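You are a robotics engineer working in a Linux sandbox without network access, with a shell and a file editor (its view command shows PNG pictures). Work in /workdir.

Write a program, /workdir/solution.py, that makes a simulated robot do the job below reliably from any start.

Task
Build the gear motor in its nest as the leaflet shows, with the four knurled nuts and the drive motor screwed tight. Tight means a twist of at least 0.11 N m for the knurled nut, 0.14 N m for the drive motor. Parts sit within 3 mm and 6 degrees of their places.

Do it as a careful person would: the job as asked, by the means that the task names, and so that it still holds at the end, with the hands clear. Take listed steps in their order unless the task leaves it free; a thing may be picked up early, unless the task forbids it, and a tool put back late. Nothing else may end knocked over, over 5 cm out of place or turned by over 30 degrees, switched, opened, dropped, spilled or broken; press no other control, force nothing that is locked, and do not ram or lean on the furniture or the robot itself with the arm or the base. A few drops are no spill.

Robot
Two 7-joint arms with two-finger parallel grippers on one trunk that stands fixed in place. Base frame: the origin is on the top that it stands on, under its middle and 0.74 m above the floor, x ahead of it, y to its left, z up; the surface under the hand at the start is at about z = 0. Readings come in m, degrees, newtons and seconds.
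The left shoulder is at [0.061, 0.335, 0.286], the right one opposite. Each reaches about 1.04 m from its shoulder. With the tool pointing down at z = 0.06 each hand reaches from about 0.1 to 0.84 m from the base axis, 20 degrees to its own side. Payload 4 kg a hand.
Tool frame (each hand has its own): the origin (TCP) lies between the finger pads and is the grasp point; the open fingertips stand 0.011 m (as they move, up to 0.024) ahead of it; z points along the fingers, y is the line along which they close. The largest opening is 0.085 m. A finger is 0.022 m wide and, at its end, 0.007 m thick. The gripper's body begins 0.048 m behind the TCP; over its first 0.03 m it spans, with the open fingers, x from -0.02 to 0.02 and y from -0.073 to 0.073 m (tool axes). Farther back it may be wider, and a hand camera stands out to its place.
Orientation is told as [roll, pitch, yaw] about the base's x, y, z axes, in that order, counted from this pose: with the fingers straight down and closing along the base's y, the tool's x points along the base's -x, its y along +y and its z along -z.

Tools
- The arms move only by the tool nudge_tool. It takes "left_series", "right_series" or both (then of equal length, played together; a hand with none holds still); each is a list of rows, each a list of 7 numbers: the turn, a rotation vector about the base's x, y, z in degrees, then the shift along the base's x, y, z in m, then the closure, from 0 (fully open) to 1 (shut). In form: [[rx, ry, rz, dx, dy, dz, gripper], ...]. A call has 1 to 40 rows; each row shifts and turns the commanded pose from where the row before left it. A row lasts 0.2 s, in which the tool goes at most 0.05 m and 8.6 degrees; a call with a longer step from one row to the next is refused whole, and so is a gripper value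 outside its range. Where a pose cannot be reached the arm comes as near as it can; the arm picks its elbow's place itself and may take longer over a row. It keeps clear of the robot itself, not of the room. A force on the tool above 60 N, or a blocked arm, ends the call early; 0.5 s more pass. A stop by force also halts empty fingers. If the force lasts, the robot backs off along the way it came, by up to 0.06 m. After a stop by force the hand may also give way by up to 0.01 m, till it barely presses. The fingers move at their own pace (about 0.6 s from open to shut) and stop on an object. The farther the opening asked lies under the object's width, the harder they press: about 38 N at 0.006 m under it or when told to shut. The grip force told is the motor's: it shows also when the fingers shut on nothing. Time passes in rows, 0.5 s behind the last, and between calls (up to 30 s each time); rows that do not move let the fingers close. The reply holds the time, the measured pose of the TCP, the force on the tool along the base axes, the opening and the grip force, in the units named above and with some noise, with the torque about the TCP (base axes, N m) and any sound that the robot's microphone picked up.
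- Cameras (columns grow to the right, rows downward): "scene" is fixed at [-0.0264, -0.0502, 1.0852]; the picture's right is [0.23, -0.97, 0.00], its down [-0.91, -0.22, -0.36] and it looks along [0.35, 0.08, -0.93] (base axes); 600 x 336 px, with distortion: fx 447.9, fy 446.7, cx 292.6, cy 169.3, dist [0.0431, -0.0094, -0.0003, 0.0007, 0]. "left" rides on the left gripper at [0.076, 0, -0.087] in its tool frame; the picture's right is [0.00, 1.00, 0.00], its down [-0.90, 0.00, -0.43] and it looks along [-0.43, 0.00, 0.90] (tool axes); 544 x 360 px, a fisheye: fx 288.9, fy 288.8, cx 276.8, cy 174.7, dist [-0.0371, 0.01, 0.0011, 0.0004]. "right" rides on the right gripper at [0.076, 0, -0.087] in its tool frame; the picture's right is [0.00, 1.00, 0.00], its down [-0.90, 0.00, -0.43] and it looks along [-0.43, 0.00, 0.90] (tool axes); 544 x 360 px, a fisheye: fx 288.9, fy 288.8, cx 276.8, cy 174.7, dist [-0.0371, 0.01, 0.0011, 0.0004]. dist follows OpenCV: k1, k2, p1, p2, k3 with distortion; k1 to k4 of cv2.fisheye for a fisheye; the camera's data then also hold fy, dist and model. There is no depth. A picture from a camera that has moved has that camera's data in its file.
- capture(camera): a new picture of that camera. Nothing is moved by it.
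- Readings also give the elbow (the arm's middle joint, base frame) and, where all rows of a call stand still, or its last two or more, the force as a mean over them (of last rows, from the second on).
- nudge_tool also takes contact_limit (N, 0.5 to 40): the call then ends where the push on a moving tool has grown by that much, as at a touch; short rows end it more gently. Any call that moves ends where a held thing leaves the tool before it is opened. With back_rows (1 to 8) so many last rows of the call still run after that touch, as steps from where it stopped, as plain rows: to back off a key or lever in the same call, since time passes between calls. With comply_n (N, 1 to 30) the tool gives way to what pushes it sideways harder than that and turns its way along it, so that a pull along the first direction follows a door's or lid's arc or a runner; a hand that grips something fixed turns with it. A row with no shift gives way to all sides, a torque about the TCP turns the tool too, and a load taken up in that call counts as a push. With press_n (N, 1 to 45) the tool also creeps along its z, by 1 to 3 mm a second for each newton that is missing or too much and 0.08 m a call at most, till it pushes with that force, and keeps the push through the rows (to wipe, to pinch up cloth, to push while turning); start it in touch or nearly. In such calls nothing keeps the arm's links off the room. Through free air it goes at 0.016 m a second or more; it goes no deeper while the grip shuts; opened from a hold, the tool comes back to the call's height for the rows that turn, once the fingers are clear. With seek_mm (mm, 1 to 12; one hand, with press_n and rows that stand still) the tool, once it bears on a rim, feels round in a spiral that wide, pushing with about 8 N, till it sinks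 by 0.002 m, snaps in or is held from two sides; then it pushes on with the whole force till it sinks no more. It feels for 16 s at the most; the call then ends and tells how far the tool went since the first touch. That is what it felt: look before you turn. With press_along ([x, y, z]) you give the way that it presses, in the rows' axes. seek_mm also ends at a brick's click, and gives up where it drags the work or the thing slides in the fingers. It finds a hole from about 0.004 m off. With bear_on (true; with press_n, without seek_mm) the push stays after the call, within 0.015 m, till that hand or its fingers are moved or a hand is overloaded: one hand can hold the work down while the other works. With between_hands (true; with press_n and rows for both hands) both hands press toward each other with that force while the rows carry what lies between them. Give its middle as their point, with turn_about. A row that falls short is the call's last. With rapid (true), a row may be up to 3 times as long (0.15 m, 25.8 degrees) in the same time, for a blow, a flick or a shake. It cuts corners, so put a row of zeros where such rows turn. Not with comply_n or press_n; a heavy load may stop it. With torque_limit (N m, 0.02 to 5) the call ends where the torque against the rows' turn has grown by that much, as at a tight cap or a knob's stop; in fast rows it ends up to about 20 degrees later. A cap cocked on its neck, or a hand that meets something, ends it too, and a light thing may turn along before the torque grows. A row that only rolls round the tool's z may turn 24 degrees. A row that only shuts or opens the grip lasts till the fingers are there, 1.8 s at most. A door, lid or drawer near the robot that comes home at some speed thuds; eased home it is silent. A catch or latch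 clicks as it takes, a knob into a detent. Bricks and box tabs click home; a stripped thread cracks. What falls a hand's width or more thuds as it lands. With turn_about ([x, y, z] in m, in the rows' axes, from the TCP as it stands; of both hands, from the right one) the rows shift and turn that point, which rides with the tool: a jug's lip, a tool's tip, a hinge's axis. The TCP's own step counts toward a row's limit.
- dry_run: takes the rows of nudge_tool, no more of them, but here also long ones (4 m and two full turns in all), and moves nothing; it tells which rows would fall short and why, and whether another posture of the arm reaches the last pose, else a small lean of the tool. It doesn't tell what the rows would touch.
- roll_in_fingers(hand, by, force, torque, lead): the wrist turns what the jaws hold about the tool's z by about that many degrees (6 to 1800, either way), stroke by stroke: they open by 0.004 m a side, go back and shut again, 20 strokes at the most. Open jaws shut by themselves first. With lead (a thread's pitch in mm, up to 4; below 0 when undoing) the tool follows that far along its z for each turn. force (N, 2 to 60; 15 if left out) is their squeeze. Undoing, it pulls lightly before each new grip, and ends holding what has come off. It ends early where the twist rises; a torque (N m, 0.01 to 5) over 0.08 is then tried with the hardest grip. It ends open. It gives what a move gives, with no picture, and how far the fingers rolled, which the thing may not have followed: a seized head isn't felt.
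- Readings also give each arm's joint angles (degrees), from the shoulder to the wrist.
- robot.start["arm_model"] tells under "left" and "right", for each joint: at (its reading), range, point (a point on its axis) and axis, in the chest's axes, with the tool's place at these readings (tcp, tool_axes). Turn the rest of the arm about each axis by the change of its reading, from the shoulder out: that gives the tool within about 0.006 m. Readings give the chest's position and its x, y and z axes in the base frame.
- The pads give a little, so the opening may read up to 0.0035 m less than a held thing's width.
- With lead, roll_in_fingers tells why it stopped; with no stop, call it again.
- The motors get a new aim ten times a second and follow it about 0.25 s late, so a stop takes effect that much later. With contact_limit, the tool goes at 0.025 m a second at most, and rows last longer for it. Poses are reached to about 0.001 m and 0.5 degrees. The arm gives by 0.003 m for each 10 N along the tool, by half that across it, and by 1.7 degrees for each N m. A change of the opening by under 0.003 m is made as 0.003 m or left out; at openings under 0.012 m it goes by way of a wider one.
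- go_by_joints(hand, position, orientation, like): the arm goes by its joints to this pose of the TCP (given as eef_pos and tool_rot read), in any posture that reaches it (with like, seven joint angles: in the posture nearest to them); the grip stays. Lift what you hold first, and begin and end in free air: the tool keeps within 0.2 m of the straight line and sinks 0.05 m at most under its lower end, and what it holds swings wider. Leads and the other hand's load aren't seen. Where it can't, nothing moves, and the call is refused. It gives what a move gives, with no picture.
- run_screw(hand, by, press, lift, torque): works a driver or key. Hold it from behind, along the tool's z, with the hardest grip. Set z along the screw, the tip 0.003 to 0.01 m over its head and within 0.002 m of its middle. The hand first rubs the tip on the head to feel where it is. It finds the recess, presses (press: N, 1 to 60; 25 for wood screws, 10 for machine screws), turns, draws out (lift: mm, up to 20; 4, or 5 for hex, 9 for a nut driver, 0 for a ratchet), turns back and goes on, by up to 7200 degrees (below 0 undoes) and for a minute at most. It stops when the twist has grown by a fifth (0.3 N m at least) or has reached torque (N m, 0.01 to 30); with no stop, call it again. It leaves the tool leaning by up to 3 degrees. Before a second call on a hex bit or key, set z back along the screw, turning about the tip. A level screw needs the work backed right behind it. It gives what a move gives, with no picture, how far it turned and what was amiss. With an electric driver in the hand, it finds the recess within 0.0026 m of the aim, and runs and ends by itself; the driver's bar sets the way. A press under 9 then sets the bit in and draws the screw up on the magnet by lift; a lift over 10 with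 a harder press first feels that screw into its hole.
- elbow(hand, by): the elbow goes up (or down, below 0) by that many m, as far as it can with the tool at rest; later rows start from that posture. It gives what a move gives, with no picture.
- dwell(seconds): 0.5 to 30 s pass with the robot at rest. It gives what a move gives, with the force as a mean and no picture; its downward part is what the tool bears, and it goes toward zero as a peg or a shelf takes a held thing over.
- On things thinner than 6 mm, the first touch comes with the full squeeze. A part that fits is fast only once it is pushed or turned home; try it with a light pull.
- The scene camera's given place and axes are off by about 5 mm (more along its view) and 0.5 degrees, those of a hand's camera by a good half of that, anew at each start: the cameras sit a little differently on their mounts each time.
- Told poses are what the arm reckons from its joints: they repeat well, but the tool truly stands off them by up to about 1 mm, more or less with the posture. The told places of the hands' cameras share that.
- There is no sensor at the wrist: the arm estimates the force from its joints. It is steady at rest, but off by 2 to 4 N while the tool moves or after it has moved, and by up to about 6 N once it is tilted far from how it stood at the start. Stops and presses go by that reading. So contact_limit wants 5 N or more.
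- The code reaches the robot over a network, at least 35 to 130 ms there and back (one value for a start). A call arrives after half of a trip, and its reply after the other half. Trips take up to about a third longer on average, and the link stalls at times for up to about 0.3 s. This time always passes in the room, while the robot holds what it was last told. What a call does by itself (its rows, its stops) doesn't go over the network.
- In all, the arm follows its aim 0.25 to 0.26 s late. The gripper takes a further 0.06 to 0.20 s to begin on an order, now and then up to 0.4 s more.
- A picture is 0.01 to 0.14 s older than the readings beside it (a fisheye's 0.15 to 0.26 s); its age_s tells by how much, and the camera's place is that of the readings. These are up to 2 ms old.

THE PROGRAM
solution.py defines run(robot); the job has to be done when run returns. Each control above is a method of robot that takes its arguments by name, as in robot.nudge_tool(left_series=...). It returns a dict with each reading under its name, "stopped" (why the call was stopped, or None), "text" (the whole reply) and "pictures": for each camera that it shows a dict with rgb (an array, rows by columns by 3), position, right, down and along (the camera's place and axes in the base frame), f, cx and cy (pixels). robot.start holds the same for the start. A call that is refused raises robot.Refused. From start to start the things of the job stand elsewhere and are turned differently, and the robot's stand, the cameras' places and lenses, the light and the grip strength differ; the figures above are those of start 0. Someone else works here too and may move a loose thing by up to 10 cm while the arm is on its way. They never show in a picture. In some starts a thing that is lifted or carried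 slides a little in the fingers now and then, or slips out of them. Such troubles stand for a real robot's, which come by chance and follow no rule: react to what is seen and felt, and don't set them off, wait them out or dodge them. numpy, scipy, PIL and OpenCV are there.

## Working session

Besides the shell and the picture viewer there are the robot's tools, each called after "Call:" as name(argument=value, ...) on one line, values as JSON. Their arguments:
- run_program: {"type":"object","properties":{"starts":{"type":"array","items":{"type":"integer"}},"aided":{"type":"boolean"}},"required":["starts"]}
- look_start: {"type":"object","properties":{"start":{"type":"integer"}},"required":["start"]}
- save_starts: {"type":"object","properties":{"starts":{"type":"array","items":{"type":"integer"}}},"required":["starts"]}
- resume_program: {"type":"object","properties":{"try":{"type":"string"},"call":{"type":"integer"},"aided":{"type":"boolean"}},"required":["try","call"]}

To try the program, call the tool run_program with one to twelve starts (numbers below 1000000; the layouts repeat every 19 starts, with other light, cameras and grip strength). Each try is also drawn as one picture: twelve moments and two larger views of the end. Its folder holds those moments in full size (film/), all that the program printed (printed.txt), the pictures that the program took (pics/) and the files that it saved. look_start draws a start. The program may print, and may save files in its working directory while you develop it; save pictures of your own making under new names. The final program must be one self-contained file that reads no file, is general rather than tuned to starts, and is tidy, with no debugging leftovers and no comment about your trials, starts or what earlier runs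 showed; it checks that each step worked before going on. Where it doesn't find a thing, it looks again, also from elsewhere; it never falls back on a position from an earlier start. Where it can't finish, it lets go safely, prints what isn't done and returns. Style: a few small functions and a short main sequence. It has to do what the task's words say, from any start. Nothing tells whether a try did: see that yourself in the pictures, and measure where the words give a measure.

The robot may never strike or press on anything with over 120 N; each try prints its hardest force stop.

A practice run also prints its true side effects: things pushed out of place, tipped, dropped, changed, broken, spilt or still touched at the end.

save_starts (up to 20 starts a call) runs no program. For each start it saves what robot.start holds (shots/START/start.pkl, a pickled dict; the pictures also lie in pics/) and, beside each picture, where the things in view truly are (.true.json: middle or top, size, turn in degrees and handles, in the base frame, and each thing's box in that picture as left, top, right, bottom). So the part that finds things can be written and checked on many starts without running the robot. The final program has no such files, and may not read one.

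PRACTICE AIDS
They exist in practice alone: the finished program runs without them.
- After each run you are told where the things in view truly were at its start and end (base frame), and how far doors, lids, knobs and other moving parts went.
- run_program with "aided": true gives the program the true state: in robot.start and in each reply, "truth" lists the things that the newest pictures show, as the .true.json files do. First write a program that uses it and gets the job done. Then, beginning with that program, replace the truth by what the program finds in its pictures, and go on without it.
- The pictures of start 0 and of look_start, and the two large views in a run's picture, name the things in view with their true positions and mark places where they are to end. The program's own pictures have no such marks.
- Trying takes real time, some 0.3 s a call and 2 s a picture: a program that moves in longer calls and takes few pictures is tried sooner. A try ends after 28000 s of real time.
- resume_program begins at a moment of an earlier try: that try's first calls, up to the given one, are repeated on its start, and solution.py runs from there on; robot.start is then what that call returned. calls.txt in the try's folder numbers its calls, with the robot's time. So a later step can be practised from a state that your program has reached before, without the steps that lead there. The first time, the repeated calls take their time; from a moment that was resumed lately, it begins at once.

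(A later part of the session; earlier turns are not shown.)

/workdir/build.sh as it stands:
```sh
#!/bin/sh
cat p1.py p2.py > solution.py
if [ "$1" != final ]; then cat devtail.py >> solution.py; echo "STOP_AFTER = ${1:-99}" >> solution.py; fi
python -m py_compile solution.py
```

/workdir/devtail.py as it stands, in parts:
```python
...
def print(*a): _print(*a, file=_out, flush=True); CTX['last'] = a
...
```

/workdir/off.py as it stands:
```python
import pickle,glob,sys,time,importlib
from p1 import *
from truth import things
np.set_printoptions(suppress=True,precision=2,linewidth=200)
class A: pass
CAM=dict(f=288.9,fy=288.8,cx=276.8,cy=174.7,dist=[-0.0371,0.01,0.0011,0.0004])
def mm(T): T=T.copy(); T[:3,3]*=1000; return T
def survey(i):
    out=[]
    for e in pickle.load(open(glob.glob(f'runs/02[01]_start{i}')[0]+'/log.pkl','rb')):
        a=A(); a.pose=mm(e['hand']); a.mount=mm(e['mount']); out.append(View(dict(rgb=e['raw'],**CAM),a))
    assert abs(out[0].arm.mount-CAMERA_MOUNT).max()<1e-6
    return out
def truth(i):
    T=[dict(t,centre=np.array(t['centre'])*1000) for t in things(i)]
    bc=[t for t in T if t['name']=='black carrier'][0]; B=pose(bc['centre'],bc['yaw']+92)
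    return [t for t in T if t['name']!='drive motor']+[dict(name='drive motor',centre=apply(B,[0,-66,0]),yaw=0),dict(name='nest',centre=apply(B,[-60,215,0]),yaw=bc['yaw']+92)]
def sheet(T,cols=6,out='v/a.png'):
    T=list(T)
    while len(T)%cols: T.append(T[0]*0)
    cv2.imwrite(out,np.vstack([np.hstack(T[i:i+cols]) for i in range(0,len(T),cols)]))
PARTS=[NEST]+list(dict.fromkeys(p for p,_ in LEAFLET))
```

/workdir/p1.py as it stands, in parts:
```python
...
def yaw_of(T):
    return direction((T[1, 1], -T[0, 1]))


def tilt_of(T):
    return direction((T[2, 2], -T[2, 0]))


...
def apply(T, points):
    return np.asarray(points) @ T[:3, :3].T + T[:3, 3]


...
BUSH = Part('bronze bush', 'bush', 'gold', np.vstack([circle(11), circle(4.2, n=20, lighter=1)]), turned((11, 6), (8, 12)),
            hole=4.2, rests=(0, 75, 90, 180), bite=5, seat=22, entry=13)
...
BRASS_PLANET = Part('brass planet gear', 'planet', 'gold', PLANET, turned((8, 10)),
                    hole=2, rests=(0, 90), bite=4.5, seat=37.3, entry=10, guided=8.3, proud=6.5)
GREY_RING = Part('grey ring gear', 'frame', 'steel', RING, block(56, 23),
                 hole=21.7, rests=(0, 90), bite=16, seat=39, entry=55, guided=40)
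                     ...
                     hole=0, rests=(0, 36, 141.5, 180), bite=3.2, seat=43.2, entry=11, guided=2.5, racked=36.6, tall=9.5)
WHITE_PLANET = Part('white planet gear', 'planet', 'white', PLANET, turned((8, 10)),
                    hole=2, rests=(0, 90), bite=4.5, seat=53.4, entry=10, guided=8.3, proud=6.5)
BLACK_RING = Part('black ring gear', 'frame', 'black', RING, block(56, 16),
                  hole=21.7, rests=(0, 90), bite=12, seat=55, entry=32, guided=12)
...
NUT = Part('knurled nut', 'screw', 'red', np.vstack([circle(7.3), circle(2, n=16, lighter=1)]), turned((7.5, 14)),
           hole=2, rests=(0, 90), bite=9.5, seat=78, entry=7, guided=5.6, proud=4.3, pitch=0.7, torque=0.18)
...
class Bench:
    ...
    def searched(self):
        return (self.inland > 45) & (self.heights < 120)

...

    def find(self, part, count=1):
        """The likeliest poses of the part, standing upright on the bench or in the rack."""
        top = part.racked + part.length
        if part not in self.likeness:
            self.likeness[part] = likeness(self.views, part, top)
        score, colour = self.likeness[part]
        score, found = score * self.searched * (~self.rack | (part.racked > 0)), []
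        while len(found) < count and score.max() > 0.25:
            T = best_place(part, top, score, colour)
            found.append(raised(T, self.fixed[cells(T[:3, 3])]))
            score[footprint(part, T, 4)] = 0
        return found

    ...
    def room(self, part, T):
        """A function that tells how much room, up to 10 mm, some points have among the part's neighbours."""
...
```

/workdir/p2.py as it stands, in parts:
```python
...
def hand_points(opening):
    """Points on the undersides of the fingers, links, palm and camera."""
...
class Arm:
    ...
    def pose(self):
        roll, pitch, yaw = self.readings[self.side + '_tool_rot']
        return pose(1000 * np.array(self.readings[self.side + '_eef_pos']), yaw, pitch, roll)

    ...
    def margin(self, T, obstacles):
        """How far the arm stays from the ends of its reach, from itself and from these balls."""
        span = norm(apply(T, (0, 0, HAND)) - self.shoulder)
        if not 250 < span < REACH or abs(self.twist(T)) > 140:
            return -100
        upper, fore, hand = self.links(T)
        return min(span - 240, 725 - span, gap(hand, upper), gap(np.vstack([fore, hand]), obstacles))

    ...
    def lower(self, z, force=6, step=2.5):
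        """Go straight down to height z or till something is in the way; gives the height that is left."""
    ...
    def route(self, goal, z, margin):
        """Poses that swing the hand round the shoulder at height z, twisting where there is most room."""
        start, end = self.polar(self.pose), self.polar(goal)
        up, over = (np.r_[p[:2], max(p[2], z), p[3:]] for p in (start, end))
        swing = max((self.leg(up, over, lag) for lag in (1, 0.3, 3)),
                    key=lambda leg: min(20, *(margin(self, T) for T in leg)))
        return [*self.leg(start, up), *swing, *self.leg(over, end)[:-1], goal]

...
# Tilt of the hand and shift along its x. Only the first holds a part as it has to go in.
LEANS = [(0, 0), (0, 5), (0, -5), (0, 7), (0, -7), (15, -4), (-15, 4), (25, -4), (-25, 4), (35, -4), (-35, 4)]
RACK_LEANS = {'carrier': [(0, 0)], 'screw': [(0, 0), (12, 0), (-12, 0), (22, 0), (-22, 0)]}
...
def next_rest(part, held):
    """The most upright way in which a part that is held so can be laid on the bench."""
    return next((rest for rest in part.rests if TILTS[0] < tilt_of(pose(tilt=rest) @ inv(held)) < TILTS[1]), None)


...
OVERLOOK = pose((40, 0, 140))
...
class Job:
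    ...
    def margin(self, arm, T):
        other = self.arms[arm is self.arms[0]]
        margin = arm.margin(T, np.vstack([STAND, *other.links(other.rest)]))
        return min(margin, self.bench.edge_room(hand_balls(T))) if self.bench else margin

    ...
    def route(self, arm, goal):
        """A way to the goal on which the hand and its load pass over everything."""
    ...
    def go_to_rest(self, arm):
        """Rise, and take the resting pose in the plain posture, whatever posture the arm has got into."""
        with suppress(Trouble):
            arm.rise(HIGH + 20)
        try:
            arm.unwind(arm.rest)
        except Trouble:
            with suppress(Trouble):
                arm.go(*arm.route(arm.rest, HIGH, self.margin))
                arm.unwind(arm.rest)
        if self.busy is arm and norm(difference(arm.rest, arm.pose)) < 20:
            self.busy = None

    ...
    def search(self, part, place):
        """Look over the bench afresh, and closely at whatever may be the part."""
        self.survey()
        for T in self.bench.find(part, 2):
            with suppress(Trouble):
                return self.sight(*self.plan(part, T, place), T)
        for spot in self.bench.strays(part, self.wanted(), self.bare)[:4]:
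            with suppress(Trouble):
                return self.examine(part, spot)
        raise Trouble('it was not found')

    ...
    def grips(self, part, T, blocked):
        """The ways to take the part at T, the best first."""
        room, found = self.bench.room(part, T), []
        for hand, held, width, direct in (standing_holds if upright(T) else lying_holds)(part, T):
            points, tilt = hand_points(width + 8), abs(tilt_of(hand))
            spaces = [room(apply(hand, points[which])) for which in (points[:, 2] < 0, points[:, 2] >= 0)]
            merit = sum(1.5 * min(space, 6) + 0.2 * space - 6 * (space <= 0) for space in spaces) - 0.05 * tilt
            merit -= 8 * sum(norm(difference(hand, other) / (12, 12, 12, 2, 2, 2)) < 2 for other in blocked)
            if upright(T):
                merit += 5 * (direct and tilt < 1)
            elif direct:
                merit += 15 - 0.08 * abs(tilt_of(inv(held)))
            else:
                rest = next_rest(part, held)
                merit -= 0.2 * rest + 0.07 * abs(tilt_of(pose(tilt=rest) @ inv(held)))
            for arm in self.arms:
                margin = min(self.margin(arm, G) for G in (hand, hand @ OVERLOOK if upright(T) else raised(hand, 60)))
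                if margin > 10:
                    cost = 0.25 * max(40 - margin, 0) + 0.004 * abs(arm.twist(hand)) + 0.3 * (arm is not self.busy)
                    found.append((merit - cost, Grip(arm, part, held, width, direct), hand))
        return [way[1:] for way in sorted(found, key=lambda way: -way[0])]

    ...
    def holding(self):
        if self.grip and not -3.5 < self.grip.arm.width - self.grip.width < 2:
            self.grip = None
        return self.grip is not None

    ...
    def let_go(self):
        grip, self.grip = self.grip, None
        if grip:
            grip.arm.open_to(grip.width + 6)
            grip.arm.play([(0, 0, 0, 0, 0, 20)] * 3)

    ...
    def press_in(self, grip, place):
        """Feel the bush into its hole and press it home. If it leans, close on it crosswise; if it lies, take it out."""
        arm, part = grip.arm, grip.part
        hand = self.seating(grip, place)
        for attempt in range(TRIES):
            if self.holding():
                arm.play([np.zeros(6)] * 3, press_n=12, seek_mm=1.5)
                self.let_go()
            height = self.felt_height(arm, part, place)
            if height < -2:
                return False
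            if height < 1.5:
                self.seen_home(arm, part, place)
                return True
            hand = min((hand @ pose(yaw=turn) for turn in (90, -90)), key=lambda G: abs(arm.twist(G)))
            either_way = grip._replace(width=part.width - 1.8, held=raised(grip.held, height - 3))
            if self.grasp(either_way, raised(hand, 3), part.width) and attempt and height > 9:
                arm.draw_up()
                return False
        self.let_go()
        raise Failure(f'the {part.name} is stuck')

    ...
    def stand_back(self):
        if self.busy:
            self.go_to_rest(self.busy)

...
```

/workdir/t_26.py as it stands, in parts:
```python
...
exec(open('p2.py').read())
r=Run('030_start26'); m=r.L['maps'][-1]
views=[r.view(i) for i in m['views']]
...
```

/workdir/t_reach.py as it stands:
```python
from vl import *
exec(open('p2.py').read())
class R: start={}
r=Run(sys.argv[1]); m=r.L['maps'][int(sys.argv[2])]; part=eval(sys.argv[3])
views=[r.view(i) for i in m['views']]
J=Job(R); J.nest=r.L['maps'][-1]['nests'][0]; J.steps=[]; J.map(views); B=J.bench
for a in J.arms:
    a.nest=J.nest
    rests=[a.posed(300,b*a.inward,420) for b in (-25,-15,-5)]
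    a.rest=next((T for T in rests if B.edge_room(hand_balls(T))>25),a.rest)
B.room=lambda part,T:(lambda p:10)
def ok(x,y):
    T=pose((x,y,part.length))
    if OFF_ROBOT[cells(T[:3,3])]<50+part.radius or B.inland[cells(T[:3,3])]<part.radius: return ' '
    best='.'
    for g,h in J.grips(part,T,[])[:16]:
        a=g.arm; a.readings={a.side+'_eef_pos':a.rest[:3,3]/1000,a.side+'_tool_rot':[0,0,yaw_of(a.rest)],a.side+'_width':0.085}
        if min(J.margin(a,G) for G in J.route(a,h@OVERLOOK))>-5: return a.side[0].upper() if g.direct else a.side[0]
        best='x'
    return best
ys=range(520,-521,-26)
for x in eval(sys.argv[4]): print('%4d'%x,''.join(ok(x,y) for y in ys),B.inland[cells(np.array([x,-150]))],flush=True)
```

```bash
cd /workdir && cp p1.py old/p1_v30.py && cp p2.py old/p2_v30.py && (timeout 280 python t_plan.py "range(0,19,2)" > v/before_a.txt 2>&1 & timeout 280 python t_plan.py "range(1,19,2)" > v/before_b.txt 2>&1; wait) ; python - <<'E'
s=open('p1.py').read()
a="return (self.inland > 45) & (self.heights < 120)"; assert a in s
s=s.replace(a,"return (self.inland > 20) & (self.heights < 120)")
open('p1.py','w').write(s)
s=open('p2.py').read()
def sub(a,b):
    global s
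    assert s.count(a)==1,a
    s=s.replace(a,b)
sub("LEANS = [(0, 0), (0, 5), (0, -5), (0, 7), (0, -7), (15, -4), (-15, 4), (25, -4), (-25, 4), (35, -4), (-35, 4)]",
    "LEANS = [(0, 0), (0, 5), (0, -5), (0, 7), (0, -7), (15, -4), (-15, 4), (25, -4), (-25, 4), (35, -4), (-35, 4),\n         (45, -5), (55, -7)]")
sub("merit += 5 * (direct and tilt < 1)\n","merit += 5 * (direct and tilt < 1) - 8 * (tilt > 40)\n")
sub('''        if self.holding():
            self.grip.arm.lower(0)
            self.let_go()
        self.stand_back()
''','''        with suppress(Trouble):
            if self.holding():
                self.grip.arm.lower(0)
                self.let_go()
        self.stand_back()
''')
open('p2.py','w').write(s)
E
(timeout 280 python t_plan.py "range(0,19,2)" > v/after_a.txt 2>&1 & timeout 280 python t_plan.py "range(1,19,2)" > v/after_b.txt 2>&1; wait); for k in a b; do diff <(sed -E 's/ [0-9]+s / /' v/before_$k.txt) <(sed -E 's/ [0-9]+s / /' v/after_$k.txt); done; wc -l v/before_?.txt v/after_?.txt; grep -E "NONE|WRONG|NO GRIP|Error" v/after_?.txt
```

```text
1c1
< 0 yaw 0 (0) black carrie[ 396 -214] r tw71 t-0 r4 m128 | white planet[ 348 -270] l tw55 t15* r6 m62 | white planet[378  80] r tw38 t-0 r4 m143 | white planet[ 186 -278] l tw-27 t-0 r4 m28 | black ring g[ 246 -346] l tw39 t-0 r10 m22
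---
> 0 yaw 0 (0) brass planet gear [-38. 620.] NO GRIP | black carrie[ 396 -214] r tw71 t-0 r4 m128 | white planet[ 348 -270] l tw55 t15* r6 m62 | white planet[378  80] r tw38 t-0 r4 m143 | white planet[ 186 -278] l tw-27 t-0 r4 m28 | black ring g[ 246 -346] l tw39 t-0 r10 m22
3c3
< 4 yaw -0 (0) bronze bush[210 178] r tw31 t-0 r4 m73 | brass planet[214 408] l tw-7 t-25* r4 m69 | brass planet[ 70 252] l tw7 t-35* r10 m20 | motor plate[436   4] r tw120 t-0 r-7 m169 | knurled nut[ 542 -168] r tw-73 t-35* r6 m131 | knurled nut[ 310 -286] r tw35 t-0 r10 m19 | knurled nut[ 132 -282] r tw4 t-35* r8 m29
---
> 4 yaw -0 (0) bronze bush[210 178] r tw31 t-0 r4 m73 | brass planet gear [-36. 620.] NO GRIP | brass planet[214 408] l tw-7 t-25* r4 m69 | motor plate[436   4] r tw120 t-0 r-7 m169 | knurled nut[ 542 -168] r tw-73 t-35* r6 m131 | knurled nut[ 310 -286] r tw35 t-0 r10 m19 | knurled nut[ 132 -282] r tw4 t-35* r8 m29
6c6
< 10 yaw -1 (0) bronze bush[164  72] l tw-7 t-0 r4 m45 | output carri[384 -46] l tw-11 t-0 r4 m162 | brass planet[ 88 214] r tw-125 t-15* r8 m41 | black ring g[ 272 -402] r tw8 t-15* r10 m66 | knurled nut[ 358 -246] l tw69 t15* r10 m62
---
> 10 yaw -1 (0) bronze bush[164  72] l tw-7 t-0 r4 m45 | output carri[384 -46] l tw-11 t-0 r4 m162 | brass planet gear [-32. 622.] NO GRIP | black ring g[ 272 -402] r tw8 t-15* r10 m66 | knurled nut[ 358 -246] l tw69 t15* r10 m62
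3c3
< 5 yaw -0 (0) output flang[316 296] l tw4 t-0 r10 m23 | brass planet[194 374] l tw-20 t-35* r10 m61 | brass planet[344  70] r tw35 t-0* r4 m145 | grey ring ge[ 86 154] r tw55 t15* r4 m47 | white planet[374 -72] l tw-38 t-0* r6 m144 | motor plate[124 -12] r tw-70 t-0* r6 m16 | knurled nut[ 364 -308] r tw-83 t-25* r4 m51 | knurled nut[  52 -200] r tw-14 t-35* r10 m56 | drive motor[ 402 -278] r tw-69 t-0 r2 m123
---
> 5 yaw -0 (0) output flang[316 296] l tw4 t-0 r10 m23 | brass planet gear [-30. 616.] NO GRIP | brass planet[194 374] l tw-20 t-35* r10 m61 | grey ring ge[ 86 154] r tw55 t15* r4 m47 | white planet[374 -72] l tw-38 t-0* r6 m144 | motor plate[124 -12] r tw-70 t-0* r6 m16 | knurled nut[ 364 -308] r tw-83 t-25* r4 m51 | knurled nut[  52 -200] r tw-14 t-35* r10 m56 | drive motor[ 402 -278] r tw-69 t-0 r2 m123
7c7
< 13 yaw 0 (0) output flang[110 196] r tw70 t-0 r10 m17 | brass planet[268 430] l tw-42 t-15* r6 m49 | brass planet[404 -38] r tw-40 t-0* r10 m207 | grey ring ge[292 284] r tw-25 t-0 r10 m19 | black carrie[ 400 -218] r tw72 t-0 r2 m130 | knurled nut[ 162 -386] r tw5 t-35* r4 m59
---
> 13 yaw 0 (0) output flang[110 196] r tw70 t-0 r10 m17 | brass planet gear [-36. 614.] NO GRIP | brass planet[268 430] l tw-42 t-15* r6 m49 | grey ring ge[292 284] r tw-25 t-0 r10 m19 | black carrie[ 400 -218] r tw72 t-0 r2 m130 | knurled nut[ 162 -386] r tw5 t-35* r4 m59
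   10 v/before_a.txt
    9 v/before_b.txt
   10 v/after_a.txt
    9 v/after_b.txt
   38 total
v/after_a.txt:0 yaw 0 (0) 4s brass planet gear [-38. 620.] NO GRIP | black carrie[ 396 -214] r tw71 t-0 r4 m128 | white planet[ 348 -270] l tw55 t15* r6 m62 | white planet[378  80] r tw38 t-0 r4 m143 | white planet[ 186 -278] l tw-27 t-0 r4 m28 | black ring g[ 246 -346] l tw39 t-0 r10 m22
v/after_a.txt:4 yaw -0 (0) 4s bronze bush[210 178] r tw31 t-0 r4 m73 | brass planet gear [-36. 620.] NO GRIP | brass planet[214 408] l tw-7 t-25* r4 m69 | motor plate[436   4] r tw120 t-0 r-7 m169 | knurled nut[ 542 -168] r tw-73 t-35* r6 m131 | knurled nut[ 310 -286] r tw35 t-0 r10 m19 | knurled nut[ 132 -282] r tw4 t-35* r8 m29
v/after_a.txt:10 yaw -1 (0) 4s bronze bush[164  72] l tw-7 t-0 r4 m45 | output carri[384 -46] l tw-11 t-0 r4 m162 | brass planet gear [-32. 622.] NO GRIP | black ring g[ 272 -402] r tw8 t-15* r10 m66 | knurled nut[ 358 -246] l tw69 t15* r10 m62
v/after_b.txt:5 yaw -0 (0) 4s output flang[316 296] l tw4 t-0 r10 m23 | brass planet gear [-30. 616.] NO GRIP | brass planet[194 374] l tw-20 t-35* r10 m61 | grey ring ge[ 86 154] r tw55 t15* r4 m47 | white planet[374 -72] l tw-38 t-0* r6 m144 | motor plate[124 -12] r tw-70 t-0* r6 m16 | knurled nut[ 364 -308] r tw-83 t-25* r4 m51 | knurled nut[  52 -200] r tw-14 t-35* r10 m56 | drive motor[ 402 -278] r tw-69 t-0 r2 m123
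v/after_b.txt:13 yaw 0 (0) 4s output flang[110 196] r tw70 t-0 r10 m17 | brass planet gear [-36. 614.] NO GRIP | brass planet[268 430] l tw-42 t-15* r6 m49 | grey ring ge[292 284] r tw-25 t-0 r10 m19 | black carrie[ 400 -218] r tw72 t-0 r2 m130 | knurled nut[ 162 -386] r tw5 t-35* r4 m59
```

```bash
cd /workdir && python - <<'E'
def edit(name,pairs):
    s=open(name).read()
    for a,b in pairs:
        assert s.count(a)==1,a
        s=s.replace(a,b)
    open(name,'w').write(s)
edit('p1.py',[
('''    def find(self, part, count=1):
        """The likeliest poses of the part, standing upright on the bench or in the rack."""
''','''    def find(self, part, count=1, fringe=False):
        """The likeliest poses of the part, standing upright in the rack or on the mat, or else on the mat's fringe."""
'''),
('''        score, found = score * self.searched * (~self.rack | (part.racked > 0)), []
''','''        zone = self.searched & ((self.inland <= 45) == fringe) & (~self.rack | (part.racked > 0))
        score, found = score * zone, []
''')])
edit('p2.py',[("for T in self.bench.find(part, 2):","for T in self.bench.find(part, 2) + self.bench.find(part, 2, fringe=True):")])
E
(timeout 280 python t_plan.py "range(0,19,2)" > v/after_a.txt 2>&1 & timeout 280 python t_plan.py "range(1,19,2)" > v/after_b.txt 2>&1; wait); for k in a b; do diff <(sed -E 's/ [0-9]+s / /' v/before_$k.txt) <(sed -E 's/ [0-9]+s / /' v/after_$k.txt); done; wc -l v/after_?.txt
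cat > t_why.py <<'E'
import sys; sys.argv=['','030_start26','-1','WHITE_PLANET','[]']
exec(open('t_reach.py').read())
del B.room
for p in (WHITE_PLANET,BRASS_PLANET,BUSH,NUT,BLACK_RING,GREY_RING): print(p.name,[T[:3,3] for T in B.find(p,2,fringe=True)])
T=B.find(part,2,fringe=True)[0]
for T in (T,pose((-26,-231,10))):
  for g,h in J.grips(part,T,[])[:6]:
    a=g.arm; a.readings={a.side+'_eef_pos':a.rest[:3,3]/1000,a.side+'_tool_rot':[0,0,yaw_of(a.rest)],a.side+'_width':0.085}
    print(a.side,round(yaw_of(h)),round(tilt_of(h)),'margin',round(J.margin(a,h)),'route',round(min(J.margin(a,G) for G in J.route(a,h@OVERLOOK))),'rest',next_rest(part,g.held),'room',B.room(part,T)(apply(h,hand_points(g.width+8))))
  print()
E
python t_why.py
```

```text
  10 v/after_a.txt
   9 v/after_b.txt
  19 total
white planet gear [array([ -26., -232.,   10.]), array([-34., 596.,  10.])]
brass planet gear []
bronze bush []
knurled nut []
black ring gear []
grey ring gear []
left 30 55 margin 13 route 88 rest 0 room 6.0
left 30 45 margin 11 route 90 rest 0 room 6.0
left 45 55 margin 19 route 41 rest 0 room 2.0
left 45 45 margin 15 route 41 rest 0 room 2.0

left 30 45 margin 12 route 89 rest 0 room 4.0
left 30 55 margin 14 route 87 rest 0 room 4.0
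left 45 55 margin 19 route 40 rest 0 room 2.0
left 45 45 margin 15 route 40 rest 0 room 2.0
```

```bash
cd /workdir && ./build.sh final && cp p1.py old/p1_v31.py && cp p2.py old/p2_v31.py && cp solution.py old/solution_v31_final.py && wc -l solution.py && grep -n -i -E "open\(|pickle|truth|debug|trial|TODO|start [0-9]|STOP_AFTER" solution.py; grep -n "print(" solution.py; awk 'length>128' solution.py | wc -l; python - <<'E'
import ast,re
s=open('/workdir/solution.py').read(); t=ast.parse(s)
names=[n.name for n in ast.walk(t) if isinstance(n,(ast.FunctionDef,ast.ClassDef))]+[x.id for n in t.body if isinstance(n,ast.Assign) for tg in n.targets for x in ast.walk(tg) if isinstance(x,ast.Name)]+[a.asname or a.name for n in t.body if isinstance(n,(ast.Import,ast.ImportFrom)) for a in n.names]
print('unused:',[n for n in set(names) if len(re.findall(r'\b'+n+r'\b',s))<2])
E
```

```text
1366 solution.py
401:def footprint(part, T, margin):
512:            score[footprint(part, T, 4)] = 0
524:            things &= ~footprint(other, T, 6)
537:        self.heights[footprint(part, T, 4 if upright(T) else 10)] = 0
538:        self.searched &= ~footprint(part, T, 0)
542:        np.maximum(self.heights, top * footprint(part, T, 0), out=self.heights)
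554:        heights = np.maximum(np.where(footprint(part, T, 3 if upright(T) else 10), 0, self.heights), self.fixed)
1335:                print(f'{part.name}: {trouble}; trying again')
1363:            print('in place:', job.steps.pop(0)[0].name)
1365:        print(f'Stopped: {reason}. Not done:', ', '.join(part.name for part in job.wanted()))
2
unused: ['run']
```

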